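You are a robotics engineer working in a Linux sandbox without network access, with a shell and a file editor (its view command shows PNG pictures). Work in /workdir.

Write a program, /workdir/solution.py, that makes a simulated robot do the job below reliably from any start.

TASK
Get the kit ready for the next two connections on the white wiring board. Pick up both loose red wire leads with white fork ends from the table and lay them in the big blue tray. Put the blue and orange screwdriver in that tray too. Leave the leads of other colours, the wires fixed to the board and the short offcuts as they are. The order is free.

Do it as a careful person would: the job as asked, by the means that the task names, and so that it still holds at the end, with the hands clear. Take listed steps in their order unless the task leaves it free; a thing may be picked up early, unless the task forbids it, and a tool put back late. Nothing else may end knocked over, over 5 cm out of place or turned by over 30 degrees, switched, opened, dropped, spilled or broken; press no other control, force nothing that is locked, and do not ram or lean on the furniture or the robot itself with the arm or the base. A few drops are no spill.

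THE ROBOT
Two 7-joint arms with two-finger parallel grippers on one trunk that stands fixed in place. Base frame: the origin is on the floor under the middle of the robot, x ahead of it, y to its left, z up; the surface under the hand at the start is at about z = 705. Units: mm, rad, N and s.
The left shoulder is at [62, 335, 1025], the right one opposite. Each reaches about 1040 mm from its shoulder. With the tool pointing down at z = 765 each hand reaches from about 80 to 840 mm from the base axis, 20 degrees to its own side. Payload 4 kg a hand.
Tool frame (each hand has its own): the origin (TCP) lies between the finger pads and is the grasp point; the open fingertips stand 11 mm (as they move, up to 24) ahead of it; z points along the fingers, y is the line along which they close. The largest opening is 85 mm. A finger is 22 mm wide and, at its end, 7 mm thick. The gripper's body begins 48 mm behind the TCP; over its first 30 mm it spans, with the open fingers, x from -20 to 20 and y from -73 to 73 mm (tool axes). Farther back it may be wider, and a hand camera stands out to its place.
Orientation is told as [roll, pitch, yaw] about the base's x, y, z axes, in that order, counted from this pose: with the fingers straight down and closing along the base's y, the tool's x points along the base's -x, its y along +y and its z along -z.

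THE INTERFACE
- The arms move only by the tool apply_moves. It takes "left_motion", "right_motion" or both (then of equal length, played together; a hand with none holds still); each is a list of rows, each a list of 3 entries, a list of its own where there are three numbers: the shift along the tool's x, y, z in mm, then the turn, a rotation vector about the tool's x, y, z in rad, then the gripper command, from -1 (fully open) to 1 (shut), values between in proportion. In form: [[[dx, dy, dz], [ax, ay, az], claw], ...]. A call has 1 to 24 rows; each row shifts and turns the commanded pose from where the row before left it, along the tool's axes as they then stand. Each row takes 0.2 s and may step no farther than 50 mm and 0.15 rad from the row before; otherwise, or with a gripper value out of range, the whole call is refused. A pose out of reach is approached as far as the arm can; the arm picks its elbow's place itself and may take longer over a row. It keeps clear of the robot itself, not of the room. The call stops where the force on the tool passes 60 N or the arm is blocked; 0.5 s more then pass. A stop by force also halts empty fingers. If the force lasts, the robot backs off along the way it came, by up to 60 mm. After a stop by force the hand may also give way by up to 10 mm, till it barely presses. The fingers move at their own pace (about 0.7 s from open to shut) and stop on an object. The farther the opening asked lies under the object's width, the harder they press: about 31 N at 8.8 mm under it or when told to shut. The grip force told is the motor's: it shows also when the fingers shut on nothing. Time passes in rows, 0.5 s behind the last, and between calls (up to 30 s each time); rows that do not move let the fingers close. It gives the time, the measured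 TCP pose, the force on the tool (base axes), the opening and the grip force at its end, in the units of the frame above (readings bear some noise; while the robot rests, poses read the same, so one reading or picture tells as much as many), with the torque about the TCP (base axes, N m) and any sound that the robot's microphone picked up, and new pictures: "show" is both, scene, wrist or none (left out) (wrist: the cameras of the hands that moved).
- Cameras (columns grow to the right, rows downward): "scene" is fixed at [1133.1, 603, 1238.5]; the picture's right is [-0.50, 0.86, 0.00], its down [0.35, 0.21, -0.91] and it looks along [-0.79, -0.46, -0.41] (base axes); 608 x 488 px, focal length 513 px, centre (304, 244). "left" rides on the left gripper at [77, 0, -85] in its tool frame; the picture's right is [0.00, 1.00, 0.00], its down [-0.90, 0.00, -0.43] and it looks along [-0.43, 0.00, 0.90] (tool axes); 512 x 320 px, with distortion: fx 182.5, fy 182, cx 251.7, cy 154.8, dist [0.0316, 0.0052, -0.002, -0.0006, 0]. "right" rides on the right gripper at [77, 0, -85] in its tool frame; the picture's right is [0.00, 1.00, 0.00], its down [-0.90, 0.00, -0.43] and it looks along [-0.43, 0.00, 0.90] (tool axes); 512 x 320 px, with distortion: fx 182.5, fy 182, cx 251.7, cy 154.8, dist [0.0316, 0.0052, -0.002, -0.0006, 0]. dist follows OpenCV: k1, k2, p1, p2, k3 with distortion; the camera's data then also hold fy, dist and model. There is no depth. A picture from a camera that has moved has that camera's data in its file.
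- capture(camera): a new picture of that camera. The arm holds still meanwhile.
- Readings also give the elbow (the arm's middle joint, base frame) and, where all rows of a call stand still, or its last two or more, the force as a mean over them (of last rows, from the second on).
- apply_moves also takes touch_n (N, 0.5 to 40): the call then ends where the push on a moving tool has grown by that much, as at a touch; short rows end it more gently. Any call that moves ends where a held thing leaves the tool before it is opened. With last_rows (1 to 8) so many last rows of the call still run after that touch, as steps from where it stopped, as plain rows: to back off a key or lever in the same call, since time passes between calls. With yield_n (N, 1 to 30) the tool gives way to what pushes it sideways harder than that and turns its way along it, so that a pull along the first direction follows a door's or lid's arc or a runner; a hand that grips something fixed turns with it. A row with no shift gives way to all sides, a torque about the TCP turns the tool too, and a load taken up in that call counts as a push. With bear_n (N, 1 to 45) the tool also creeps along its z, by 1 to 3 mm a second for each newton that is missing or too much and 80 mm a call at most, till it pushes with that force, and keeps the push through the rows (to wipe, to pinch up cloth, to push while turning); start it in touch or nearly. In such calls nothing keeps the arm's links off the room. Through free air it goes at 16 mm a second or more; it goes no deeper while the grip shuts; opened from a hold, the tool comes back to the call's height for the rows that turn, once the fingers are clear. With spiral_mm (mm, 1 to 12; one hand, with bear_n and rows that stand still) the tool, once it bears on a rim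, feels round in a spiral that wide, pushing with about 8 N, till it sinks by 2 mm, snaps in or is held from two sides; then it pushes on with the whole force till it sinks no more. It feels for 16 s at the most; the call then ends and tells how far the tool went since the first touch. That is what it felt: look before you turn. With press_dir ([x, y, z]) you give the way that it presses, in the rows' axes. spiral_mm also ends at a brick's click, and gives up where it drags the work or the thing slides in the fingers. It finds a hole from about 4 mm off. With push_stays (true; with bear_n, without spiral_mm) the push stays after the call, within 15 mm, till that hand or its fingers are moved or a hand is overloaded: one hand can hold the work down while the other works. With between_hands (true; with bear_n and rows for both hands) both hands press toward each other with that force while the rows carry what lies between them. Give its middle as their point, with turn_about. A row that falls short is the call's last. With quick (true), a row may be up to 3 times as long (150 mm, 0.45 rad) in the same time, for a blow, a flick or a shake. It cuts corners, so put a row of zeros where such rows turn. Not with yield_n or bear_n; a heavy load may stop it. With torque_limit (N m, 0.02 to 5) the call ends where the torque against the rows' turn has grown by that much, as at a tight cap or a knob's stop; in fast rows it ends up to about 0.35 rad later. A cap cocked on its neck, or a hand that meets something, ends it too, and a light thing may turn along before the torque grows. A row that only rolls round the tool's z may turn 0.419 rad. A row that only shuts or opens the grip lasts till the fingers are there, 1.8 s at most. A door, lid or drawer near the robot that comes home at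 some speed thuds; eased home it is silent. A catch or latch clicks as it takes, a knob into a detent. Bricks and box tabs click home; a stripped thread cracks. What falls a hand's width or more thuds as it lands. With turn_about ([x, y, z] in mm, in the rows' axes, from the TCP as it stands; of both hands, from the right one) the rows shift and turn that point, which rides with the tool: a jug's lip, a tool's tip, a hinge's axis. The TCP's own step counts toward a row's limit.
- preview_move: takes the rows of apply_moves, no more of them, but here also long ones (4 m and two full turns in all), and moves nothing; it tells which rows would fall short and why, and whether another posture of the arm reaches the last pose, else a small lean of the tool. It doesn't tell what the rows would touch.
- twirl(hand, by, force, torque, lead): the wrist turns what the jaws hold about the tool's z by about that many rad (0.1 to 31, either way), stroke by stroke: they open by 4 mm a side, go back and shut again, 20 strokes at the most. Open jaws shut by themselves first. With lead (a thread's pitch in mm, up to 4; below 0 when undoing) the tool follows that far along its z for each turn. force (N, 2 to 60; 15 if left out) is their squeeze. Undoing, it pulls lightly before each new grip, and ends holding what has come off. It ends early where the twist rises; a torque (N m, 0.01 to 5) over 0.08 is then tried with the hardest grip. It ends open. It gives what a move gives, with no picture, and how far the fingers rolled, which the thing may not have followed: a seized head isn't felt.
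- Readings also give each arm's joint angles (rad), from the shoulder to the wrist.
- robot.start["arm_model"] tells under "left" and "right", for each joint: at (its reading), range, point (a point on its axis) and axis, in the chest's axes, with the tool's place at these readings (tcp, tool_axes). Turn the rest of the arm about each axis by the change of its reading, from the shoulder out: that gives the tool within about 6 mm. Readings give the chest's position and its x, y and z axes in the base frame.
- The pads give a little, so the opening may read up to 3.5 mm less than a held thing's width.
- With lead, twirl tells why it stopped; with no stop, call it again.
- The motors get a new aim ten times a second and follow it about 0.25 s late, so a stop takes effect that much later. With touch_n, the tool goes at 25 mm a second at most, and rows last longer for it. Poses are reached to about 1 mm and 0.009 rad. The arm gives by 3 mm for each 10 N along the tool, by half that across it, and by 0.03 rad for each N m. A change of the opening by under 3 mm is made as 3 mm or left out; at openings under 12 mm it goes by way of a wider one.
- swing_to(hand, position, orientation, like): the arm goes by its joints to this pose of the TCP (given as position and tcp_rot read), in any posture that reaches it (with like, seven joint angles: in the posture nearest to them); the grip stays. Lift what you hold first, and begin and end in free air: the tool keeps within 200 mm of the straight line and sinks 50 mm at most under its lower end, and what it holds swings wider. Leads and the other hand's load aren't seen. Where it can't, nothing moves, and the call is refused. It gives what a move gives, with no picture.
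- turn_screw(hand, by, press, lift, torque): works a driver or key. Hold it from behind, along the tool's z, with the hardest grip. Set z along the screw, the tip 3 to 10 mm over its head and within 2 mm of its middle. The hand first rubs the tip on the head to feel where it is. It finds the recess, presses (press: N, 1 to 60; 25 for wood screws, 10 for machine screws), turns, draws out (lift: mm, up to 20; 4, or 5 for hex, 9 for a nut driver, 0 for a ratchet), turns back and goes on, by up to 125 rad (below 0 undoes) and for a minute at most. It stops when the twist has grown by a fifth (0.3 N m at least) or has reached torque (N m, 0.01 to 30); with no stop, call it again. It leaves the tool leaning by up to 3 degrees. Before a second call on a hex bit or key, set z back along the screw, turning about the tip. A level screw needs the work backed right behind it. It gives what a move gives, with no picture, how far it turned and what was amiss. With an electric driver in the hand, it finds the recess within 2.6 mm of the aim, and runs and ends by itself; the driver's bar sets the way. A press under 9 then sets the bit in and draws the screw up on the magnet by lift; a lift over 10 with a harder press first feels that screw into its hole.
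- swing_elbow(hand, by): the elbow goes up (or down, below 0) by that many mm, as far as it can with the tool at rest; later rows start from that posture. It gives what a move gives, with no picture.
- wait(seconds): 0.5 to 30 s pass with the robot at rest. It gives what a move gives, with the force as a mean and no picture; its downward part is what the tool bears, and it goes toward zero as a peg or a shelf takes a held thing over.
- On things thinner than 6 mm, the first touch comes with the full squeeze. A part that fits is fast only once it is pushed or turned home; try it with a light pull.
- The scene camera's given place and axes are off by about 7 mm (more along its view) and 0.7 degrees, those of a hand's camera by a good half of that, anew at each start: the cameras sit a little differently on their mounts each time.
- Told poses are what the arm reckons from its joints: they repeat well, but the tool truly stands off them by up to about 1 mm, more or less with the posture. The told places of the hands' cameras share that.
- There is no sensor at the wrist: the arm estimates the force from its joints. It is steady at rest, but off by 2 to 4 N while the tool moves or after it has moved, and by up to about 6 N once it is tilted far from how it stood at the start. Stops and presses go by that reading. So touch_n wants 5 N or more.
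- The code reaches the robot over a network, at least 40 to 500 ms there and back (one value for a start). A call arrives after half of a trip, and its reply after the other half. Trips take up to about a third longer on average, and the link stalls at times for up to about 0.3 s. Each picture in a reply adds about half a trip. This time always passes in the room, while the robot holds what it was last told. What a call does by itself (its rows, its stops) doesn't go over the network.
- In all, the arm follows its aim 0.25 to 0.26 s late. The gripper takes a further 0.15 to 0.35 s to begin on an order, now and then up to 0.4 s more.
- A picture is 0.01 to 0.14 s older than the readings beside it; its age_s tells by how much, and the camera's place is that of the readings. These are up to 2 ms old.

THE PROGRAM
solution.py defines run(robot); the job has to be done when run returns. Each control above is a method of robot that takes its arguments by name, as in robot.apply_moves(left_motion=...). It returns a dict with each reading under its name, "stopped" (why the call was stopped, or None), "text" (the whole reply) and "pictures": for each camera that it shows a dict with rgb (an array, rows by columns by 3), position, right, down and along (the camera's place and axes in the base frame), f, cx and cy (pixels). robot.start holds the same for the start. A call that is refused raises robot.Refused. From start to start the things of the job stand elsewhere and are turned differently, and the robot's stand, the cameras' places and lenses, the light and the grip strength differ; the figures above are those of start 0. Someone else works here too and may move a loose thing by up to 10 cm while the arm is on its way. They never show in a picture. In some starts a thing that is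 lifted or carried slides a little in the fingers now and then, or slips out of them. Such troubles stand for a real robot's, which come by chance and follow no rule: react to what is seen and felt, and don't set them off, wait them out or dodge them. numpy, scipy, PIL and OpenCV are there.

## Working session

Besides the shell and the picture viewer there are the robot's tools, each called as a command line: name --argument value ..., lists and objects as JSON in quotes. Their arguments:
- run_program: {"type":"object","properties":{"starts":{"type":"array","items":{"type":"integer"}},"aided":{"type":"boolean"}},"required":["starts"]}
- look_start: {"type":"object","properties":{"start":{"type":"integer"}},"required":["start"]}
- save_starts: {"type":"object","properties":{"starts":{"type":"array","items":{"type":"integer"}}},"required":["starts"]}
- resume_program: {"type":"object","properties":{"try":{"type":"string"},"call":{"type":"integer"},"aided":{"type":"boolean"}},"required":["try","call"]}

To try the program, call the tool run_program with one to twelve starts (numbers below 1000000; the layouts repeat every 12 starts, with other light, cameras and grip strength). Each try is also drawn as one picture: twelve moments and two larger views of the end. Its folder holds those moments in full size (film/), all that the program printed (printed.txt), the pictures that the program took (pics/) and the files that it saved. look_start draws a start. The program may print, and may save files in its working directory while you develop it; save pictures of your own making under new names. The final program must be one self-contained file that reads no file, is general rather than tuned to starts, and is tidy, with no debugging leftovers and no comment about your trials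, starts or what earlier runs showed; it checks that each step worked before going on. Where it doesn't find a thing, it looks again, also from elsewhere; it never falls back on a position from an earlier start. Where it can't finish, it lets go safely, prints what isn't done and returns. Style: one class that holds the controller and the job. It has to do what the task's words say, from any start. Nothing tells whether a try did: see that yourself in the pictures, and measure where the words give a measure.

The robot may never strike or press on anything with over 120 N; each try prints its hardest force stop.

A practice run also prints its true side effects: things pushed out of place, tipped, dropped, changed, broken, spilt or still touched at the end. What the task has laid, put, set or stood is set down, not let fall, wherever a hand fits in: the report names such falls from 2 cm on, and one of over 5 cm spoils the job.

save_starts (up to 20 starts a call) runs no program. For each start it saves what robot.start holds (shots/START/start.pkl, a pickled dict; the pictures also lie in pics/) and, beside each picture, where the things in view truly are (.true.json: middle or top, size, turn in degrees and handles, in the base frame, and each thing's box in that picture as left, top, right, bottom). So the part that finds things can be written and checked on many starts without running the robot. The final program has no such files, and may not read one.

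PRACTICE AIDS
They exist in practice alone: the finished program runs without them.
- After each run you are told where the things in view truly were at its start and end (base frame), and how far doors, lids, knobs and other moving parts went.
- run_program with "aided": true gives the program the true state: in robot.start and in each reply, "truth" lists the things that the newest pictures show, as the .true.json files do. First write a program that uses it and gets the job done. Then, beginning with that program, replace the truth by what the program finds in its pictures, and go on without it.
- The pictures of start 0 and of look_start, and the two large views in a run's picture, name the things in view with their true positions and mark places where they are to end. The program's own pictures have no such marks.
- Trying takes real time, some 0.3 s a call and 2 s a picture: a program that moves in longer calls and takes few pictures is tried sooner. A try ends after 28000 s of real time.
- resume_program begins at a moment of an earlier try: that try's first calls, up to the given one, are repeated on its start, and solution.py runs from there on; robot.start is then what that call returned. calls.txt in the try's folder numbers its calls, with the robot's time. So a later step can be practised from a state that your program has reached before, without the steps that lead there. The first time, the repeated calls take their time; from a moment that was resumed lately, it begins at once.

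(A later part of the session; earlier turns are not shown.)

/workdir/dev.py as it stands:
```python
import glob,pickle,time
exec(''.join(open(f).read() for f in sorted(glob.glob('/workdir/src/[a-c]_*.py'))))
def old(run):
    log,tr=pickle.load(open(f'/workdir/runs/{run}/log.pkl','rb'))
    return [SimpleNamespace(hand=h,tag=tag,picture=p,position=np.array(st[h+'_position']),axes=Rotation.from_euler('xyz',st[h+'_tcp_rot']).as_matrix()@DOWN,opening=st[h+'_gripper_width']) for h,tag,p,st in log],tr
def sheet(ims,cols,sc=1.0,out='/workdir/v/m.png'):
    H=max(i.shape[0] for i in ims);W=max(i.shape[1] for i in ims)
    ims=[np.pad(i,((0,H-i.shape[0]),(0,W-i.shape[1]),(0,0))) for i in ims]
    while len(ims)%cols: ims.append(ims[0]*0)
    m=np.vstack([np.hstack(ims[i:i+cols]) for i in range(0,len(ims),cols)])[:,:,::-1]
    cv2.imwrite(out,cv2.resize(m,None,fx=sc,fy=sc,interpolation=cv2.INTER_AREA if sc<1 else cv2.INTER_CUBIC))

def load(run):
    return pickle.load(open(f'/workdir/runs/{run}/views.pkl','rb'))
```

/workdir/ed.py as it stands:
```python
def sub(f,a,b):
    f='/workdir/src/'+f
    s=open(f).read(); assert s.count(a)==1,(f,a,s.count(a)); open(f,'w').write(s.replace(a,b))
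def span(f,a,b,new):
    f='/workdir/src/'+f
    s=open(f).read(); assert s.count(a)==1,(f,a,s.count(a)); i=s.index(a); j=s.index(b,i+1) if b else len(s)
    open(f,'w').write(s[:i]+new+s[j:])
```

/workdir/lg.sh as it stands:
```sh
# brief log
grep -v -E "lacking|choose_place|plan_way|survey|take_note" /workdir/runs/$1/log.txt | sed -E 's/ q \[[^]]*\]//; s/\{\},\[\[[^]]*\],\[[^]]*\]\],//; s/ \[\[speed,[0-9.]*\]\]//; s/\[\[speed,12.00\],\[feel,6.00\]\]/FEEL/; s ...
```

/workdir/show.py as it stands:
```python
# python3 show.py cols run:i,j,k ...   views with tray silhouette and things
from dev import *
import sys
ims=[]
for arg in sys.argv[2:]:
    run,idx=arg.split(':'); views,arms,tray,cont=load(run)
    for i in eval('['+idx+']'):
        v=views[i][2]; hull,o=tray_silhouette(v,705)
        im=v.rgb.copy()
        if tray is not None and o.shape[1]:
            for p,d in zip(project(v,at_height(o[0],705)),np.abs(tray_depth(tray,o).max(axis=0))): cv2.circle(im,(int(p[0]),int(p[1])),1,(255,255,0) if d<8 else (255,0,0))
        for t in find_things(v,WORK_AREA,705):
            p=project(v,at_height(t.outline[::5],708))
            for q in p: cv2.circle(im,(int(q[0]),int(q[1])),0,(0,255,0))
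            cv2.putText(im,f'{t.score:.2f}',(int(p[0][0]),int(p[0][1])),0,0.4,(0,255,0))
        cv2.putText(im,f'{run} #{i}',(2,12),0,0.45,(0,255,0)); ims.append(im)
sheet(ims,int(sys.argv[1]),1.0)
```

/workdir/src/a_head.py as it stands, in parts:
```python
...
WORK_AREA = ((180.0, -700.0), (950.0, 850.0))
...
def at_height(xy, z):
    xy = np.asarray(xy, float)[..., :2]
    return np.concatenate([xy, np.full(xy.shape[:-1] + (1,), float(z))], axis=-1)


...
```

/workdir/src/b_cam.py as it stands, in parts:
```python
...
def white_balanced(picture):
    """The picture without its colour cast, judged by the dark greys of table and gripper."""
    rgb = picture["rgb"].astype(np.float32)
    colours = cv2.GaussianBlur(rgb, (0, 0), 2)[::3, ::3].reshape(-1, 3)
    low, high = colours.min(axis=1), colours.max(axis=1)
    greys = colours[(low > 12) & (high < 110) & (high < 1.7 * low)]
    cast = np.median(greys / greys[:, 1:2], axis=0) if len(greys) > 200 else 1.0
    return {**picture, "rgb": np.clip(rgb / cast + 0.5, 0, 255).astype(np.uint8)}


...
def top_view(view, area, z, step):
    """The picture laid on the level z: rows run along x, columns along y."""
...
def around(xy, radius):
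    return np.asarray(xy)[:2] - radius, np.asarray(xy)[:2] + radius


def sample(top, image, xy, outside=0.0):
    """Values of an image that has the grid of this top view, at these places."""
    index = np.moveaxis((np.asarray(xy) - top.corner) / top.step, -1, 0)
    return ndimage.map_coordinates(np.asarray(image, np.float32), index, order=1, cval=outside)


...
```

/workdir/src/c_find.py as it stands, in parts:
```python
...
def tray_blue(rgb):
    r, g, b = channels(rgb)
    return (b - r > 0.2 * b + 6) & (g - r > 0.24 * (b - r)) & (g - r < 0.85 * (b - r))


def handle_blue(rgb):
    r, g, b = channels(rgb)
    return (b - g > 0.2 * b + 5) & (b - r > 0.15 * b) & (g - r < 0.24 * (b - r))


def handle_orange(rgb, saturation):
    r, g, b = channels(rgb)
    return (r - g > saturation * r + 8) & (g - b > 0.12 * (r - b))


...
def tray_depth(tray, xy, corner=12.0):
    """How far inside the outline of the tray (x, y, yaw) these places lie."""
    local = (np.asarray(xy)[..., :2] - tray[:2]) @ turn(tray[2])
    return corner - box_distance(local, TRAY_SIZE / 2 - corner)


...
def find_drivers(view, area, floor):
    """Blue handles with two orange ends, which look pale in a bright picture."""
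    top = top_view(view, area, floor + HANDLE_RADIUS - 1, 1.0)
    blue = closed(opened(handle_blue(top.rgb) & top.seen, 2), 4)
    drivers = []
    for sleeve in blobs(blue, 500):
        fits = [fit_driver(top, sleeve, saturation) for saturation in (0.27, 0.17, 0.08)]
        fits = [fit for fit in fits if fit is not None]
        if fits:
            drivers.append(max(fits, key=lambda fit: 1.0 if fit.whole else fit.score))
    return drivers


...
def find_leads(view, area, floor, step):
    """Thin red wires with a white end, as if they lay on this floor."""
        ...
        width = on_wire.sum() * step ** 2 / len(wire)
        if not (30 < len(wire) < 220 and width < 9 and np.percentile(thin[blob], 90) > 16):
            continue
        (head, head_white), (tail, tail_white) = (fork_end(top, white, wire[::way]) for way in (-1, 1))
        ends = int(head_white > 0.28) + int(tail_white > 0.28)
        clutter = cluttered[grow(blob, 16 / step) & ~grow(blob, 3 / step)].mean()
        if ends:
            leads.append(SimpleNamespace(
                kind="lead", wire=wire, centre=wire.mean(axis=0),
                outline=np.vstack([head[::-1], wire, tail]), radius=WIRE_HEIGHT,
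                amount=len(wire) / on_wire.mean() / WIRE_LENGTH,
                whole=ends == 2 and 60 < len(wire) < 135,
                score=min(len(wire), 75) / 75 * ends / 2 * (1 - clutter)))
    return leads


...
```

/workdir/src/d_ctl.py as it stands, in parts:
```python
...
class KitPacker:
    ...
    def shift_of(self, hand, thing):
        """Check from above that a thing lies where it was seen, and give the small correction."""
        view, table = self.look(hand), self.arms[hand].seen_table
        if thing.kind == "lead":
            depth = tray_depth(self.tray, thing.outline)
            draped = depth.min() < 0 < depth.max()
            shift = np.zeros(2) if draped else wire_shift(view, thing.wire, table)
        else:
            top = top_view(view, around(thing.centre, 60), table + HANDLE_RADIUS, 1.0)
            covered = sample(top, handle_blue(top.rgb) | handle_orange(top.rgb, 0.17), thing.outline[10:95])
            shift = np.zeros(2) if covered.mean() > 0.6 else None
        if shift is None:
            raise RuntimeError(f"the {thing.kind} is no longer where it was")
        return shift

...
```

run_program --starts '[31,74,45,75,76,47]'

```text
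start 31: the program ran to its end; ended at 202 s after 115 calls; force stops 0; side effects: none; picture: runs/012_start31/film.png
truly, at the start (base frame, mm): fork lead middle [604.0, 51.0, 709.0], turned 15.0 degrees; lead tray middle [418.0, -15.0, 720.0], turned 73.0 degrees; cross-head screwdriver middle [609.0, -362.0, 719.0], turned -31.0 degrees; right brass pad middle [651.0, 366.0, 749.0], slid to 0.0 (shut 0.0, open 0.0); left brass pad middle [651.0, 410.0, 749.0], slid to 0.0 (shut 0.0, open 0.0); red wire length middle [588.0, -2.0, 711.0], turned to 0.0 degrees (shut 0.0, open 110.0); test button middle [691.0, 407.0, 752.0], slid to -0.0 (shut 0.0, open 3.0); red wire length middle [610.0, 26.0, 710.0], turned to 0.0 degrees (shut 0.0, open 110.0); red wire length middle [575.0, 54.0, 709.0], turned to 0.1 degrees (shut 0.0, open 110.0); tester relay base middle [685.0, 452.0, 760.0], slid to 0.0 (shut 0.0, open 0.0); board wire middle [783.0, -81.0, 770.0], turned 90.0 degrees; plug-in relay middle [785.0, -133.0, 767.0], turned 90.0 degrees; short clear terminal cover middle [771.0, -77.0, 750.0], turned 90.0 degrees; relay tester middle [685.0, 440.0, 726.0], turned 90.0 degrees; blue wire length middle [743.0, 185.0, 707.0], turned to 0.0 degrees (shut 0.0, open 110.0); yellow wire length middle [801.0, -112.0, 771.0], turned to -0.0 degrees (shut 0.0, open 110.0)
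truly, at the end (base frame, mm): lead tray middle [418.0, -15.0, 720.0], turned 73.0 degrees; cross-head screwdriver middle [458.0, -34.0, 721.0], turned 73.0 degrees; tester dial middle [651.0, 504.0, 757.0], turned to 0.0 degrees (shut 0.0, open 80.0); tester relay base middle [685.0, 452.0, 760.0], slid to 0.0 (shut 0.0, open 0.0); left brass pad middle [651.0, 410.0, 749.0], slid to 0.0 (shut 0.0, open 0.0); nine volt battery middle [656.0, 707.0, 715.0], turned 94.0 degrees; nine volt battery middle [721.0, 502.0, 773.0], turned 90.0 degrees; spares tray middle [685.0, 650.0, 717.0], turned 90.0 degrees; right brass pad middle [651.0, 366.0, 749.0], slid to 0.0 (shut 0.0, open 0.0); relay tester middle [685.0, 440.0, 726.0], turned 90.0 degrees; test button middle [691.0, 407.0, 752.0], slid to -0.0 (shut 0.0, open 3.0); scorched relay middle [726.0, 677.0, 718.0], turned 98.0 degrees; scrap tray middle [675.0, 795.0, 719.0], turned 90.0 degrees
truly, parts that move: right brass pad slides from 0 (shut) to 0 (open) mm: 0 at the start, 0 to 0 on the way, 0 at the end; left brass pad slides from 0 (shut) to 0 (open) mm: 0 at the start, 0 to 0 on the way, 0 at the end; red wire length turns from 0 (shut) to 110 (open) degrees: 0 at the start, -0.4 to 0 on the way, -0.4 at the end; test button slides from 0 (shut) to 3 (open) mm: -0 at the start, -0 to -0 on the way, -0 at the end; red wire length turns from 0 (shut) to 110 (open) degrees: 0 at the start, 0 to 0 on the way, 0 at the end; red wire length turns from 0 (shut) to 110 (open) degrees: 0.1 at the start, 0.1 to 0.1 on the way, 0.1 at the end; tester relay base slides from 0 (shut) to 0 (open) mm: 0 at the start, 0 to 0 on the way, 0 at the end; blue wire length turns from 0 (shut) to 110 (open) degrees: 0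 at the start, 0 to 0 on the way, 0 at the end
Looking for the lead again: the lead is no longer where it was
Looking for the lead again: the lead is no longer where it was
Looking for the lead again: the lead is no longer where it was
Looking for the lead again: the lead is no longer where it was
Looking for the lead again: the lead is no longer where it was
Looking for the lead again: the lead is no longer where it was
Looking for the lead again: the lead is no longer where it was
Looking for the lead again: the lead is no longer where it was
Looking for the lead again: the lead is no longer where it was
Not done. Missing from the tray: 1 lead

start 74: the program ran to its end; ended at 229 s after 117 calls; force stops 0; side effects: none; picture: runs/012_start74/film.png
truly, at the start (base frame, mm): fork lead middle [568.0, 54.0, 709.0], turned 70.0 degrees; lead tray middle [413.0, -258.0, 720.0], turned 176.0 degrees; fork lead middle [477.0, 400.0, 708.0], turned 143.0 degrees; cross-head screwdriver middle [437.0, -422.0, 719.0], turned -180.0 degrees; plug-in relay middle [735.0, -271.0, 767.0], turned 90.0 degrees; plug-in relay middle [735.0, -318.0, 767.0], turned 90.0 degrees; long clear terminal cover middle [717.0, -206.0, 750.0], turned 90.0 degrees; second rear relay base middle [735.0, -295.0, 739.0], slid to -0.0 (shut 0.0, open 0.0); third rear relay base middle [735.0, -271.0, 739.0], slid to -0.0 (shut 0.0, open 0.0); first rear relay base middle [735.0, -318.0, 739.0], slid to -0.0 (shut 0.0, open 0.0); board wire middle [759.0, -215.0, 757.0], turned 90.0 degrees; board wire middle [767.0, -208.0, 760.0], turned 90.0 degrees; board wire middle [756.0, -160.0, 766.0], turned 90.0 degrees; fourth rear relay base middle [735.0, -140.0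, 738.0], slid to -0.0 (shut 0.0, open 0.0); black wire length middle [775.0, -149.0, 755.0], turned to 0.0 degrees (shut 0.0, open 110.0); plug-in relay middle [735.0, -83.0, 767.0], turned 90.0 degrees
truly, at the end (base frame, mm): fork lead middle [474.0, -208.0, 711.0], turned 79.0 degrees; lead tray middle [413.0, -258.0, 720.0], turned 176.0 degrees; fork lead middle [352.0, -243.0, 710.0], turned 20.0 degrees; cross-head screwdriver middle [421.0, -302.0, 721.0], turned 177.0 degrees; tester relay base middle [635.0, 502.0, 760.0], slid to 0.0 (shut 0.0, open 0.0); nine volt battery middle [671.0, 552.0, 773.0], turned 90.0 degrees; right brass pad middle [601.0, 416.0, 749.0], slid to 0.0 (shut 0.0, open 0.0); relay tester middle [635.0, 490.0, 726.0], turned 90.0 degrees; spares tray middle [635.0, 700.0, 717.0], turned 90.0 degrees; red wire length middle [333.0, -269.0, 709.0], turned to 2.4 degrees (shut 0.0, open 110.0); scrap tray middle [625.0, 845.0, 719.0], turned 90.0 degrees
truly, parts that move: second rear relay base slides from 0 (shut) to 0 (open) mm: -0 at the start, -0 to -0 on the way, -0 at the end; third rear relay base slides from 0 (shut) to 0 (open) mm: -0 at the start, -0 to -0 on the way, -0 at the end; first rear relay base slides from 0 (shut) to 0 (open) mm: -0 at the start, -0 to -0 on the way, -0 at the end; fourth rear relay base slides from 0 (shut) to 0 (open) mm: -0 at the start, -0 to -0 on the way, -0 at the end; black wire length turns from 0 (shut) to 110 (open) degrees: 0 at the start, 0 to 0 on the way, 0 at the end; red wire length turns from 0 (shut) to 110 (open) degrees: -0 at the start, -0 to -0 on the way, -0 at the end; red wire length turns from 0 (shut) to 110 (open) degrees: 0 at the start, 0 to 0 on the way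, 0 at the end; red wire length turns from 0 (shut) to 110 (open) degrees: 0 at the start, 0 to 0 on the way, 0 at the end
Both red leads and the screwdriver lie in the tray.

start 45: the program ran to its end; ended at 162 s after 82 calls; force stops 0; side effects: none; picture: runs/012_start45/film.png
truly, at the start (base frame, mm): fork lead middle [581.0, 127.0, 709.0], turned -5.0 degrees; lead tray middle [426.0, 70.0, 720.0], turned 104.0 degrees; fork lead middle [414.0, 519.0, 708.0], turned -160.0 degrees; cross-head screwdriver middle [398.0, -198.0, 719.0], turned -69.0 degrees; red wire length middle [548.0, 83.0, 711.0], turned to 0.0 degrees (shut 0.0, open 110.0); red wire length middle [578.0, 101.0, 710.0], turned to 0.0 degrees (shut 0.0, open 110.0); red wire length middle [555.0, 140.0, 709.0], turned to 0.1 degrees (shut 0.0, open 110.0); board wire middle [783.0, -81.0, 770.0], turned 90.0 degrees; right brass pad middle [651.0, 366.0, 749.0], slid to 0.0 (shut 0.0, open 0.0); short clear terminal cover middle [771.0, -77.0, 750.0], turned 90.0 degrees; red wire length middle [445.0, 468.0, 710.0], turned to 0.0 degrees (shut 0.0, open 110.0); left brass pad middle [651.0, 410.0, 749.0], slid to 0.0 (shut 0.0, open 0.0); red wire length middle [416.0, 482.0, 708.0], turned to -0.0 degrees (shut 0.0, open 110.0); plug-in relay middle [785.0, -133.0, 767.0], turned 90.0 degrees; eighth rear relay base middle [785.0, -48.0, 738.0], slid to -0.0 (shut 0.0, open 0.0); seventh rear relay base middle [785.0, -106.0, 738.0], slid to -0.0 (shut 0.0, open 0.0)
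truly, at the end (base frame, mm): fork lead middle [501.0, 13.0, 711.0], turned -1.0 degrees; lead tray middle [426.0, 70.0, 720.0], turned 104.0 degrees; fork lead middle [462.0, 144.0, 710.0], turned 49.0 degrees; cross-head screwdriver middle [388.0, 42.0, 722.0], turned -76.0 degrees; tester relay base middle [685.0, 452.0, 760.0], slid to 0.0 (shut 0.0, open 0.0); left brass pad middle [651.0, 410.0, 749.0], slid to 0.0 (shut 0.0, open 0.0); nine volt battery middle [656.0, 707.0, 715.0], turned 94.0 degrees; nine volt battery middle [721.0, 502.0, 773.0], turned 90.0 degrees; spares tray middle [685.0, 650.0, 717.0], turned 90.0 degrees; right brass pad middle [651.0, 366.0, 749.0], slid to 0.0 (shut 0.0, open 0.0); relay tester middle [685.0, 440.0, 726.0], turned 90.0 degrees; test button middle [691.0, 407.0, 752.0], slid to -0.0 (shut 0.0, open 3.0); scrap tray middle [675.0, 795.0, 719.0], turned 90.0 degrees
truly, parts that move: red wire length turns from 0 (shut) to 110 (open) degrees: 0 at the start, 0 to 0 on the way, 0 at the end; red wire length turns from 0 (shut) to 110 (open) degrees: 0 at the start, 0 to 0 on the way, 0 at the end; red wire length turns from 0 (shut) to 110 (open) degrees: 0.1 at the start, 0.1 to 0.1 on the way, 0.1 at the end; right brass pad slides from 0 (shut) to 0 (open) mm: 0 at the start, 0 to 0 on the way, 0 at the end; red wire length turns from 0 (shut) to 110 (open) degrees: 0 at the start, 0 to 0 on the way, 0 at the end; left brass pad slides from 0 (shut) to 0 (open) mm: 0 at the start, 0 to 0 on the way, 0 at the end; red wire length turns from 0 (shut) to 110 (open) degrees: -0 at the start, -1.8 to -0 on the way, -1.8 at the end; eighth rear relay base slides from 0 (shut) to 0 (open) mm: -0 at the start, -0 to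 -0 on the way, -0 at the end
Both red leads and the screwdriver lie in the tray.

start 75: the program ran to its end; ended at 170 s after 82 calls; force stops 0; side effects: none; picture: runs/012_start75/film.png
truly, at the start (base frame, mm): fork lead middle [689.0, 243.0, 709.0], turned 93.0 degrees; lead tray middle [495.0, 0.0, 720.0], turned -86.0 degrees; fork lead middle [355.0, 194.0, 708.0], turned -25.0 degrees; cross-head screwdriver middle [490.0, -312.0, 719.0], turned -50.0 degrees; long clear terminal cover middle [717.0, -206.0, 750.0], turned 90.0 degrees; plug-in relay middle [735.0, -271.0, 767.0], turned 90.0 degrees; plug-in relay middle [735.0, -318.0, 767.0], turned 90.0 degrees; board wire middle [756.0, -160.0, 766.0], turned 90.0 degrees; board wire middle [759.0, -215.0, 757.0], turned 90.0 degrees; third rear relay base middle [735.0, -271.0, 739.0], slid to -0.0 (shut 0.0, open 0.0); board wire middle [767.0, -208.0, 760.0], turned 90.0 degrees; blue wire length middle [752.0, -121.0, 767.0], turned to -0.0 degrees (shut 0.0, open 110.0); second rear relay base middle [735.0, -295.0, 739.0], slid to -0.0 (shut 0.0, open 0.0); plug-in relay middle [735.0, -83.0, 767.0], turned 90.0 degrees; fourth rear relay base middle [735.0, -140.0, 738.0], slid to -0.0 (shut 0.0, open 0.0); blue wire length middle [764.0, -181.0, 751.0], turned to 0.0 degrees (shut 0.0, open 110.0)
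truly, at the end (base frame, mm): fork lead middle [505.0, -63.0, 710.0], turned 96.0 degrees; lead tray middle [495.0, 0.0, 720.0], turned -87.0 degrees; fork lead middle [497.0, 74.0, 710.0], turned -73.0 degrees; cross-head screwdriver middle [451.0, -11.0, 721.0], turned 93.0 degrees; tester relay base middle [635.0, 502.0, 760.0], slid to 0.0 (shut 0.0, open 0.0); nine volt battery middle [671.0, 552.0, 773.0], turned 90.0 degrees; relay tester middle [635.0, 490.0, 726.0], turned 90.0 degrees; spares tray middle [635.0, 700.0, 717.0], turned 90.0 degrees; scrap tray middle [625.0, 845.0, 719.0], turned 90.0 degrees
truly, parts that move: third rear relay base slides from 0 (shut) to 0 (open) mm: -0 at the start, -0 to -0 on the way, -0 at the end; blue wire length turns from 0 (shut) to 110 (open) degrees: -0 at the start, -0 to -0 on the way, -0 at the end; second rear relay base slides from 0 (shut) to 0 (open) mm: -0 at the start, -0 to -0 on the way, -0 at the end; fourth rear relay base slides from 0 (shut) to 0 (open) mm: -0 at the start, -0 to -0 on the way, -0 at the end; blue wire length turns from 0 (shut) to 110 (open) degrees: 0 at the start, 0 to 0 on the way, 0 at the end; first rear relay base slides from 0 (shut) to 0 (open) mm: -0 at the start, -0 to -0 on the way, -0 at the end; tester dial turns from 0 (shut) to 80 (open) degrees: 0 at the start, 0 to 0 on the way, 0 at the end; blue wire length turns from 0 (shut) to 110 (open) degrees: 0 at the start, 0 to 0.2 on the way, 0.2 at the end
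Both red leads and the screwdriver lie in the tray.

start 76: the program ran to its end; ended at 166 s after 82 calls; force stops 0; side effects: none; picture: runs/012_start76/film.png
truly, at the start (base frame, mm): lead tray middle [547.0, -121.0, 720.0], turned -77.0 degrees; fork lead middle [395.0, 409.0, 708.0], turned 120.0 degrees; cross-head screwdriver middle [368.0, -437.0, 719.0], turned -86.0 degrees; right brass pad middle [651.0, 316.0, 749.0], slid to 0.0 (shut 0.0, open 0.0); left brass pad middle [651.0, 360.0, 749.0], slid to 0.0 (shut 0.0, open 0.0); red wire length middle [712.0, 136.0, 712.0], turned to -0.0 degrees (shut 0.0, open 110.0); test button middle [691.0, 357.0, 752.0], slid to -0.0 (shut 0.0, open 3.0); blue wire length middle [743.0, 135.0, 707.0], turned to 0.8 degrees (shut 0.0, open 110.0); tester relay base middle [685.0, 402.0, 760.0], slid to 0.0 (shut 0.0, open 0.0); red wire length middle [734.0, 83.0, 709.0], turned to 0.0 degrees (shut 0.0, open 110.0); red wire length middle [424.0, 395.0, 707.0], turned to 0.0 degrees (shut 0.0, open 110.0); black wire length middle [754.0, 72.0, 707.0], turned to 0.4 degrees (shut 0.0, open 110.0); relay tester middle [685.0, 390.0, 726.0], turned 90.0 degrees; red wire length middle [350.0, 370.0, 710.0], turned to 0.0 degrees (shut 0.0, open 110.0); tester dial middle [651.0, 454.0, 757.0], turned to 0.0 degrees (shut 0.0, open 80.0); yellow wire length middle [787.0, 151.0, 707.0], turned to 0.0 degrees (shut 0.0, open 110.0)
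truly, at the end (base frame, mm): fork lead middle [544.0, -60.0, 710.0], turned -170.0 degrees; lead tray middle [547.0, -121.0, 720.0], turned -77.0 degrees; fork lead middle [614.0, -174.0, 710.0], turned 47.0 degrees; cross-head screwdriver middle [508.0, -146.0, 721.0], turned -77.0 degrees; tester dial middle [651.0, 454.0, 757.0], turned to 0.0 degrees (shut 0.0, open 80.0); plug-in relay middle [646.0, 550.0, 718.0], turned 98.0 degrees; nine volt battery middle [656.0, 657.0, 715.0], turned 94.0 degrees; plug-in relay middle [683.0, 552.0, 718.0], turned 99.0 degrees; spares tray middle [685.0, 600.0, 717.0], turned 90.0 degrees; nine volt battery middle [721.0, 452.0, 773.0], turned 90.0 degrees; tester relay base middle [685.0, 402.0, 760.0], slid to 0.0 (shut 0.0, open 0.0); left brass pad middle [651.0, 360.0, 749.0], slid to 0.0 (shut 0.0, open 0.0); scrap tray middle [675.0, 745.0, 719.0], turned 90.0 degrees; battery holder middle [721.0, 452.0, 753.0], slid to 0.0 (shut 0.0, open 0.0); plug-in relay middle [724.0, 548.0, 718.0], turned 99.0 degrees; scorched relay middle [726.0, 627.0, 718.0], turned 98.0 degrees
truly, parts that move: right brass pad slides from 0 (shut) to 0 (open) mm: 0 at the start, 0 to 0 on the way, 0 at the end; left brass pad slides from 0 (shut) to 0 (open) mm: 0 at the start, 0 to 0 on the way, 0 at the end; red wire length turns from 0 (shut) to 110 (open) degrees: -0 at the start, -0.2 to -0 on the way, -0.2 at the end; test button slides from 0 (shut) to 3 (open) mm: -0 at the start, -0 to -0 on the way, -0 at the end; blue wire length turns from 0 (shut) to 110 (open) degrees: 0.8 at the start, -0 to 0.8 on the way, 0.8 at the end; tester relay base slides from 0 (shut) to 0 (open) mm: 0 at the start, 0 to 0 on the way,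 0 at the end; red wire length turns from 0 (shut) to 110 (open) degrees: 0 at the start, 0 to 0.1 on the way, 0.1 at the end; red wire length turns from 0 (shut) to 110 (open) degrees: 0 at the start, 0 to 0 on the way, 0 at the end
Both red leads and the screwdriver lie in the tray.

start 47: the program ran to its end; ended at 170 s after 89 calls; force stops 0; side effects: none; picture: runs/012_start47/film.png
truly, at the start (base frame, mm): fork lead middle [750.0, 93.0, 709.0], turned -123.0 degrees; lead tray middle [529.0, -77.0, 720.0], turned 155.0 degrees; fork lead middle [318.0, 214.0, 710.0], turned -49.0 degrees; cross-head screwdriver middle [375.0, -382.0, 719.0], turned 105.0 degrees; long clear terminal cover middle [767.0, -306.0, 750.0], turned 90.0 degrees; plug-in relay middle [785.0, -371.0, 767.0], turned 90.0 degrees; plug-in relay middle [785.0, -183.0, 767.0], turned 90.0 degrees; right brass pad middle [651.0, 316.0, 749.0], slid to 0.0 (shut 0.0, open 0.0); board wire middle [806.0, -260.0, 766.0], turned 90.0 degrees; blue wire length middle [802.0, -221.0, 767.0], turned to -0.0 degrees (shut 0.0, open 110.0); fourth rear relay base middle [785.0, -240.0, 738.0], slid to -0.0 (shut 0.0, open 0.0); board wire middle [809.0, -315.0, 757.0], turned 90.0 degrees; plug-in relay middle [785.0, -418.0, 767.0], turned 90.0 degrees; fifth rear relay base middle [785.0, -210.0, 738.0], slid to -0.0 (shut 0.0, open 0.0); third rear relay base middle [785.0, -371.0, 739.0], slid to -0.0 (shut 0.0, open 0.0); red wire length middle [727.0, 142.0, 711.0], turned to -0.0 degrees (shut 0.0, open 110.0)
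truly, at the end (base frame, mm): fork lead middle [618.0, -100.0, 710.0], turned -121.0 degrees; lead tray middle [529.0, -77.0, 720.0], turned 155.0 degrees; fork lead middle [464.0, -20.0, 710.0], turned -104.0 degrees; cross-head screwdriver middle [500.0, -110.0, 722.0], turned 155.0 degrees; nine volt battery middle [656.0, 657.0, 715.0], turned 94.0 degrees; spares tray middle [685.0, 600.0, 717.0], turned 90.0 degrees; nine volt battery middle [721.0, 452.0, 773.0], turned 90.0 degrees; tester relay base middle [685.0, 402.0, 760.0], slid to 0.0 (shut 0.0, open 0.0); left brass pad middle [651.0, 360.0, 749.0], slid to 0.0 (shut 0.0, open 0.0); scrap tray middle [675.0, 745.0, 719.0], turned 90.0 degrees; relay tester middle [685.0, 390.0, 726.0], turned 90.0 degrees; test button middle [691.0, 357.0, 752.0], slid to -0.0 (shut 0.0, open 3.0); right brass pad middle [651.0, 316.0, 749.0], slid to 0.0 (shut 0.0, open 0.0)
truly, parts that move: right brass pad slides from 0 (shut) to 0 (open) mm: 0 at the start, 0 to 0 on the way, 0 at the end; blue wire length turns from 0 (shut) to 110 (open) degrees: -0 at the start, -0 to 0.3 on the way, 0.3 at the end; fourth rear relay base slides from 0 (shut) to 0 (open) mm: -0 at the start, -0 to -0 on the way, -0 at the end; fifth rear relay base slides from 0 (shut) to 0 (open) mm: -0 at the start, -0 to -0 on the way, -0 at the end; third rear relay base slides from 0 (shut) to 0 (open) mm: -0 at the start, -0 to -0 on the way, -0 at the end; red wire length turns from 0 (shut) to 110 (open) degrees: -0 at the start, -0 to -0 on the way, 0 at the end; tester dial turns from 0 (shut) to 80 (open) degrees: 0 at the start, 0 to 0 on the way, 0 at the end; left brass pad slides from 0 (shut) to 0 (open) mm: 0 at the start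, 0 to 0 on the way, 0 at the end
Both red leads and the screwdriver lie in the tray.
```

```bash
cd /workdir && bash lg.sh 012_start31 120 146 150; echo; bash lg.sh 012_start74 60 300 160 | grep -v -E "move|to_height|set_fingers|look \["; python3 show.py 2 012_start31:18,19
```

```text
 120.4 look [left] #16 -> {} tip [429.9, 81.7, 750.9] w 2.9 
 120.4 tray_has_stayed [left] -> True tip [429.9, 81.7, 750.9] w 2.9 
 120.4 move [left,[430.13, 82.44],35.00,1.97] tip [429.4, 82.6, 740.9] w 2.9 
 122.0 to_height [left,-18] FEEL -> True tip [430.1, 82.4, 708.1] w 2.9 
 126.1 to_height [left,3.00] -> False tip [430.1, 82.4, 709.1] w 2.9 
 127.4 set_fingers [left,18.00] tip [430.1, 82.4, 709.1] w 18.0 
 128.7 to_height [left,43.20] -> False tip [429.8, 82.6, 749.3] w 18.0 
 130.8 look_in_tray [left,2] 
 130.8 move [left,[429.78, 82.58, 749.32],105.00] tip [429.3, 82.9, 811.1] w 18.0 
 132.5 move [left,[374.67, 15.68, 844.11],138.19,2.54,0.20] tip [374.5, 15.3, 843.6] w 85.1 
 134.6 look [left] #17 -> {} tip [374.5, 15.3, 843.6] w 85.1 
 134.6 find_tray [[{}],704.61] -> [415.43, -17.2, 1.27] 
 134.6 find_things [706.61,0.80] -> [{screwdriver [447.17, -71.39] a1.00 wTrue s0.96},{lead [414.41, 92.43] a0.93 wTrue s0.96}] 
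 134.6 fetch [lead] 
 134.6 inspect [left,lead,[897.64, 528.4]] 
 134.6 move [left,[867.77, 522.93, 791.23],85.31,3.34,0.20] tip [867.0, 522.9, 791.6] w 85.1 
 139.7 look [left] #18 -> {} tip [867.0, 522.9, 791.6] w 85.1 
 139.7 find_things [704.61,0.70] -> [{lead [892.24, 527.13] a1.28 wTrue s0.87}] 
 139.7 pick [left,{},{lead [892.24, 527.13] a1.28 wTrue s0.87}] 
 139.7 plan_lead_grip [{lead [892.24, 527.13] a1.28 wTrue s0.87},<(5209, 2)>,<(484, 2)>,[415.43, -17.2, 1.27],[]] -> {cost=43.63 xy=[886.54, 531.48] l
 139.7 move [left,[886.54, 531.48],95.00,3.60] tip [886.1, 532.1, 801.7] w 14.8 
 141.9 look [left] #19 -> {} tip [886.1, 532.1, 801.7] w 14.8 
 141.9 shift_of [left,{lead [892.24, 527.13] a1.28 wTrue s0.87}] RAISED the lead is no longer where it was
 139.7 pick [left,{},{lead [892.24, 527.13] a1.28 wTrue s0.87}] RAISED the lead is no longer where it was
 141.9 free_hand [left] 
 141.9 fetch [lead] 
 141.9 inspect [left,lead,[886.13, 532.11]] 
 141.9 move [left,[856.5, 512.14, 792.61],86.69,3.60,0.20] tip [856.4, 511.9, 793.2] w 85.1 
 144.2 look [left] #20 -> {} tip [856.4, 511.9, 793.2] w 85.1 
 144.2 find_things [704.61,0.70] -> [{lead [893.03, 527.0] a1.26 wTrue s0.85}] 
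 144.2 pick [left,{},{lead [893.03, 527.0] a1.26 wTrue s0.85}] 
 144.2 plan_lead_grip [{lead [893.03, 527.0] a1.26 wTrue s0.85},<(6531, 2)>,<(309, 2)>,[415.43, -17.2, 1.27],[]] -> {cost=43.39 xy=[896.94, 533.18] li
 144.2 move [left,[896.94, 533.18],95.00,3.07] tip [896.6, 533.0, 800.0] w 14.4 
 144.2 pick [left,{},{lead [893.03, 527.0] a1.26 wTrue s0.85}] RAISED the lead is no longer where it was

 60.1 place [right,{screwdriver}] 
 62.1 tray_has_stayed [right] -> True tip [466.7, -304.1, 749.8] w 28.7 
 71.7 look_in_tray [right,1] 
 76.5 find_tray [[{}],703.33] -> [408.58, -261.46, 3.06] 
 76.5 find_things [705.33,0.80] -> [{screwdriver [460.04, -306.02] a1.00 wTrue s0.97}] 
 76.5 fetch [lead] 
 100.2 calibrate [[{opening=85.10},{opening=85.10},{opening=85.10},{opening=85.10}]] -> [[2.68, 5.88, 10.02, -0.0, 0.0, 0.0],703.78,391] 
 100.2 find_tray [[{},{},{},{}],703.78] 
 100.2 find_things [703.78] -> [{lead [460.75, 390.99] a0.98 wTrue s0.94}] 
 100.2 find_things [703.78] -> [{lead [460.67, 390.68] a0.99 wTrue s0.95}] 
 100.2 find_things [703.78] -> [{lead [579.48, 49.04] a0.95 wTrue s0.95},{lead [449.09, 382.77] a0.59 wFalse s0.32}] 
 100.2 find_things [703.78] -> [{lead [580.5, 47.88] a1.01 wTrue s0.96},{lead [460.93, 391.0] a1.02 wTrue s0.96}] 
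 100.2 inspect [left,lead,[581.35, 49.79]] 
 105.6 find_things [703.78,0.70] -> [{lead [579.61, 50.61] a0.96 wTrue s0.96}] 
 105.6 pick [left,{},{lead [579.61, 50.61] a0.96 wTrue s0.96}] 
 105.6 plan_lead_grip [{lead [579.61, 50.61] a0.96 wTrue s0.96},<(6460, 2)>,<(5532, 2)>,[408.58, -261.46, 3.06],[]] -> {cost=3.19 xy=[594.47, 42.51] line=-1.12 
 110.9 shift_of [left,{lead [579.61, 50.61] a0.96 wTrue s0.96}] -> [-0.5, 0.5] tip [593.8, 42.1, 799.1] w 22.1 
 114.1 shift_of [left,{lead [579.61, 50.61] a0.96 wTrue s0.96}] -> [-0.5, 0.0] tip [594.3, 42.2, 746.2] w 22.1 
 123.5 place [left,{lead}] 
 126.8 find_tray [[{},{}],703.78] -> [411.38, -257.67, 3.03] 
 126.8 tray_has_stayed [left] -> True tip [502.7, -214.8, 750.1] w 3.3 
 136.7 look_in_tray [left,2] 
 140.2 find_tray [[{}],703.78] -> [408.77, -255.07, 3.09] 
 140.2 find_things [705.78,0.80] -> [{lead [487.03, -209.04] a0.94 wTrue s0.95}] 
 142.2 find_tray [[{}],703.78] 
 144.1 find_tray [[{}],703.78] -> [413.53, -257.69, 3.05] 
 144.1 find_things [705.78,0.80] -> [{lead [487.2, -208.48] a0.90 wTrue s0.95}] 
 146.2 find_tray [[{}],703.78] -> [414.69, -254.5, 3.08] 
 146.2 find_things [705.78,0.80] -> [{lead [486.68, -209.19] a0.96 wTrue s0.95}] 
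 146.2 fetch [screwdriver] 
 146.2 find_tray [[{}],705.32] -> [416.15, -283.52, -0.08] 
 146.2 find_things [705.32] -> [{lead [465.9, 380.55] a1.12 wTrue s0.97}] 
 150.9 find_tray [[{}],703.78] 
 150.9 find_things [703.78] -> [] 
 153.8 find_tray [[{}],703.78] 
 153.8 find_things [703.78] -> [{lead [456.23, 387.74] a0.88 wFalse s0.48}] 
 157.2 find_tray [[{}],703.78] 
 157.2 find_things [703.78] -> [] 
 160.5 find_tray [[{}],703.78] 
 160.5 find_things [703.78] -> [{lead [460.73, 390.58] a1.01 wTrue s0.96}] 
 171.2 find_tray [[{}],703.33] 
 171.2 find_things [703.33] -> [{lead [486.74, -211.71] a1.01 wTrue s0.97}] 
 174.3 find_tray [[{}],703.33] -> [412.12, -259.48, 3.08] 
 174.3 find_things [703.33] -> [{screwdriver [451.89, -309.48] a1.00 wTrue s0.99},{lead [482.03, -211.32] a0.99 wTrue s0.95}] 
 177.8 find_tray [[{}],703.33] -> [413.6, -256.86, 3.07] 
 177.8 find_things [703.33] -> [{lead [484.08, -206.36] a0.85 wTrue s0.91},{lead [806.09, -93.09] a0.48 wFalse s0.25}] 
 180.9 find_tray [[{}],703.33] -> [415.59, -259.07, 3.07] 
 180.9 find_things [703.33] -> [{screwdriver [459.49, -301.46] a1.00 wTrue s0.96}] 
 180.9 fetch [lead] 
 184.3 inspect [left,lead,[461.61, 391.46]] 
 186.9 find_things [703.78,0.70] -> [{lead [461.6, 390.99] a1.02 wTrue s0.96}] 
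 186.9 pick [left,{},{lead [461.6, 390.99] a1.02 wTrue s0.96}] 
 186.9 plan_lead_grip [{lead [461.6, 390.99] a1.02 wTrue s0.96},<(2465, 2)>,<(2324, 2)>,[415.59, -259.07, 3.07],[]] -> {cost=1.60 xy=[455.93, 392.26] line=0.79 
 189.7 shift_of [left,{lead [461.6, 390.99] a1.02 wTrue s0.96}] -> [0.0, 0.0] tip [456.2, 392.4, 800.3] w 22.1 
 192.9 shift_of [left,{lead [461.6, 390.99] a1.02 wTrue s0.96}] -> [0.0, 0.0] tip [456.4, 392.5, 747.3] w 22.1 
 202.7 place [left,{lead}] 
 208.4 tray_has_stayed [left] -> True tip [357.4, -219.7, 750.1] w 3.3 
 218.4 look_in_tray [left,2] 
 221.4 find_tray [[{}],703.78] -> [408.34, -256.56, 3.11] 
 221.4 find_things [705.78,0.80] -> [{screwdriver [459.62, -305.19] a1.00 wTrue s0.96},{lead [354.06, -224.02] a1.02 wTrue s0.96},{lead [487.16, -208.68] a0.94 
```

View /workdir/v/m.png

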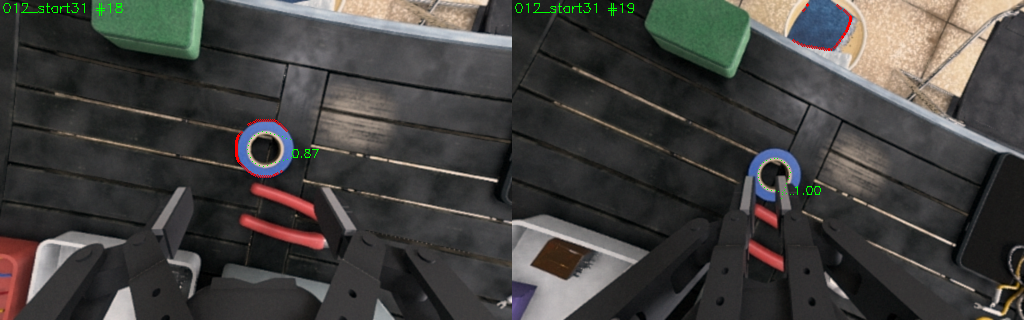

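```bash
cd /workdir && grep -E "^ 14[0-6].*look \[" runs/012_start74/log.txt | cut -c1-40; cat > t4.py <<'EOF'
from dev import *
views,arms,tray,cont=load('012_start74'); ims=[];ms=[]
for t,c,v in views:
    if 140<t<147 and c=='left':
        top=top_view(v,around(tray,160),707+13,1.0)
        m=np.zeros_like(top.rgb); m[...,0]=handle_orange(top.rgb,0.08)*255; m[...,2]=handle_blue(top.rgb)*255; m[...,1]=tray_blue(top.rgb)*120
        ims.append(top.rgb); ms.append(m)
        print([top.rgb[tuple((np.array(p)-top.corner).astype(int))].tolist() for p in ((415,-304),(440,-304),(460,-305),(480,-306),(505,-307),(350,-250))])
sheet(ims+ms,4,1)
# neutral response of the cast camera
im=cv2.GaussianBlur(load('008_start31')[0][10][2].rgb.astype(np.float32),(0,0),1).reshape(-1,3)
for lo in range(20,250,25):
    px=im[(im[:,1]>lo)&(im[:,1]<lo+25)&(im.max(axis=1)<1.45*im.min(axis=1))&(im[:,2]>im[:,0])]
    if len(px): print(lo,len(px),np.median(px/px[:,1:2],axis=0).round(2))
EOF
python3 t4.py
```

```text
 140.2     look [left]  #21 -> {} tip [4
 142.2     look [left]  #22 -> {} tip [3
 144.1     look [left]  #23 -> {} tip [3
 146.2     look [left]  #24 -> {} tip [4
 146.2   look [scene]  #25 -> {}  
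[[238, 215, 168], [112, 128, 229], [111, 127, 227], [126, 145, 240], [238, 247, 208], [154, 209, 255]]
[[237, 188, 145], [100, 113, 208], [99, 114, 210], [105, 122, 215], [237, 223, 189], [148, 195, 251]]
[[238, 204, 158], [109, 126, 226], [107, 125, 224], [115, 134, 232], [238, 236, 199], [143, 197, 255]]
[[238, 192, 145], [101, 115, 211], [99, 115, 210], [118, 134, 224], [238, 228, 191], [145, 196, 254]]
20 49453 [0.82 1.   1.1 ]
45 52373 [0.85 1.   1.12]
70 12029 [0.86 1.   1.14]
95 2974 [0.87 1.   1.11]
120 1999 [0.88 1.   1.1 ]
145 2468 [0.88 1.   1.11]
170 2417 [0.87 1.   1.1 ]
195 3745 [0.87 1.   1.1 ]
220 4091 [0.88 1.   1.05]
245 882 [0.89 1.   1.02]
```

View /workdir/v/m.png

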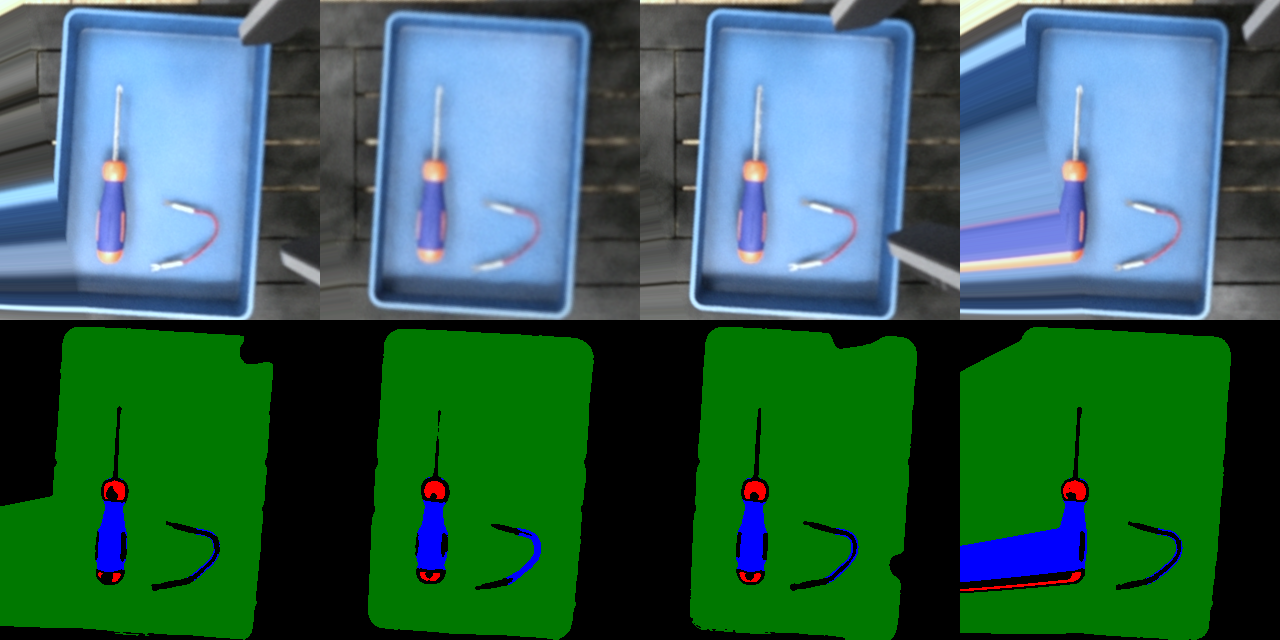

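```bash
cd /workdir && python3 - <<'EOF'
from ed import *
sub('c_find.py','''(r - g > saturation * r + 8)''','''(r - b > saturation * r + 8)''')
sub('c_find.py','''(0.27, 0.17, 0.08)''','''(0.45, 0.25, 0.03)''')
sub('d_ctl.py','''handle_orange(top.rgb, 0.17)''','''handle_orange(top.rgb, 0.25)''')
sub('b_cam.py','''    return {**picture, "rgb": np.clip(rgb / cast + 0.5, 0, 255).astype(np.uint8)}''','''    rgb /= cast ** (1 - (rgb / 255) ** 3)   # what is burnt out stays white
    return {**picture, "rgb": np.clip(rgb + 0.5, 0, 255).astype(np.uint8)}''')
sub('c_find.py','''                kind="lead", wire=wire,''','''                sat=np.median(sample(top, thin / (top.rgb[..., 0] + 20.0), wire)), lvl=np.median(sample(top, thin, wire)), clutter=clutter, gap=np.linalg.norm(head[-1]-tail[-1]),
                kind="lead", wire=wire,''')
EOF
cat > t6.py <<'EOF'
from dev import *
import os,sys,re
from multiprocessing import Pool
def job(run):
    views,arms,tray,cont=load(run); out=[]
    L=open(f'runs/{run}/log.txt').read()
    real=[eval(m) for m in re.findall(r'plan_lead_grip \[\{kind=lead centre=(\[.*?\])',L)]
    real=[p for p in real if p[0]<800]+[t.centre for t in cont if t.kind=='lead']
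    for i,(t,c,v) in enumerate(views[:34]):
        if run<'012': v.rgb=white_balanced({'rgb':v.rgb})['rgb']
        for th in find_leads(v,WORK_AREA,705,1.0):
            if th.score>0.25:
                ok=min(np.linalg.norm(th.centre-p) for p in real)<40
                out.append((ok,tray_depth(tray,th.centre)>0,np.linalg.norm(at_height(th.centre,705)-v.origin),th.score,th.amount,th.sat,th.lvl,th.clutter,th.whole,*th.centre,run,i))
    return out
R=sum(Pool(2).map(job,[r for r in sorted(os.listdir('runs')) if r>='006']),[])
pickle.dump(R,open('v/R.pkl','wb'))
A=np.array([r[:11] for r in R],float)
for name,m in (('table close',(A[:,0]==1)&(A[:,1]==0)&(A[:,2]<240)&(A[:,8]==1)),('table far',(A[:,0]==1)&(A[:,1]==0)&(A[:,2]>240)&(A[:,8]==1)),('tray',(A[:,0]==1)&(A[:,1]==1)&(A[:,2]<330)&(A[:,8]==1))):
    print(name,m.sum(),{k:np.percentile(A[m,j],[0,5,50,100]).round(2).tolist() for k,j in (('score',3),('amount',4),('sat',5),('lvl',6))})
for r in sorted([r for r in R if not r[0] and r[3]>0.42],key=lambda r:-r[3])[:32]: print(np.round(r[2:8],2).tolist(),int(r[8]),int(r[9]),int(r[10]),r[11][4:],r[12])
EOF
python3 t6.py
```

```text
table close 57 {'score': [0.88, 0.9, 0.96, 0.98], 'amount': [0.89, 0.92, 1.01, 1.12], 'sat': [0.35, 0.39, 0.44, 0.49], 'lvl': [62.33, 71.99, 90.94, 120.93]}
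table far 144 {'score': [0.78, 0.88, 0.96, 0.99], 'amount': [0.73, 0.86, 0.99, 1.23], 'sat': [0.12, 0.21, 0.33, 0.51], 'lvl': [19.15, 32.78, 50.88, 103.6]}
tray 62 {'score': [0.72, 0.94, 0.96, 0.99], 'amount': [0.9, 0.9, 0.98, 1.06], 'sat': [0.19, 0.19, 0.28, 0.46], 'lvl': [28.42, 31.33, 49.38, 99.96]}
[236.31, 1.0, 1.07, 0.07, 15.79, 0.0] 1 898 518 start31 19
[417.99, 1.0, 1.31, 0.08, 10.6, 0.0] 1 801 -298 start76 3
[436.95, 0.99, 1.27, 0.07, 11.41, 0.01] 1 800 -299 start11 0
[569.71, 0.96, 0.96, 0.09, 19.99, 0.04] 1 897 528 start31 11
[344.36, 0.94, 1.36, 0.11, 19.49, 0.06] 1 760 -247 start24 4
[221.66, 0.88, 1.29, 0.06, 15.38, 0.0] 1 896 526 start31 26
[222.72, 0.88, 1.24, 0.07, 15.92, 0.0] 1 891 526 start31 28
[222.35, 0.88, 1.25, 0.07, 16.4, 0.0] 1 892 526 start31 20
[221.53, 0.87, 1.23, 0.06, 14.91, 0.0] 1 893 527 start31 33
[222.26, 0.87, 1.23, 0.07, 16.19, 0.0] 1 892 526 start31 22
[223.94, 0.87, 1.36, 0.06, 13.95, 0.0] 1 895 500 start31 24
[222.36, 0.87, 1.26, 0.06, 14.64, 0.0] 1 892 527 start31 18
[224.22, 0.87, 1.32, 0.06, 14.66, 0.0] 1 896 500 start31 30
[367.6, 0.8, 1.22, 0.07, 16.12, 0.0] 0 891 527 start31 32
[582.95, 0.79, 1.15, 0.07, 17.19, 0.0] 0 855 591 start27 13
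[220.94, 0.53, 0.59, 0.35, 48.69, 0.19] 0 842 -183 start31 19
[448.02, 0.5, 1.24, 0.1, 14.31, 0.0] 0 799 -260 start33 0
[449.84, 0.5, 1.24, 0.12, 16.18, 0.0] 0 798 -204 start32 0
[466.67, 0.5, 1.17, 0.12, 14.7, 0.0] 0 800 -315 start76 0
[431.98, 0.5, 1.13, 0.14, 17.05, 0.0] 0 804 -315 start11 3
[451.58, 0.5, 1.25, 0.15, 16.76, 0.0] 0 805 -261 start45 0
[234.36, 0.5, 1.01, 0.07, 15.11, 0.0] 0 902 513 start31 29
[417.68, 0.5, 1.24, 0.13, 17.6, 0.0] 0 743 -261 start25 0
[412.12, 0.5, 1.26, 0.13, 20.08, 0.0] 0 747 -204 start29 0
[404.71, 0.5, 1.27, 0.1, 14.53, 0.01] 0 746 -204 start2 0
[413.67, 0.5, 1.26, 0.12, 17.63, 0.01] 0 748 -264 start24 0
[411.47, 0.5, 1.25, 0.11, 16.71, 0.01] 0 744 -261 start37 0
[390.42, 0.49, 1.29, 0.12, 17.32, 0.01] 0 748 -239 start24 3
[410.45, 0.49, 1.24, 0.1, 18.81, 0.02] 0 744 -205 start27 0
[159.67, 0.49, 0.58, 0.29, 61.94, 0.25] 0 394 -128 start24 18
[524.33, 0.48, 0.48, 0.29, 37.3, 0.09] 0 865 -110 start32 3
[405.8, 0.48, 1.26, 0.1, 19.13, 0.03] 0 744 -204 start75 0
```

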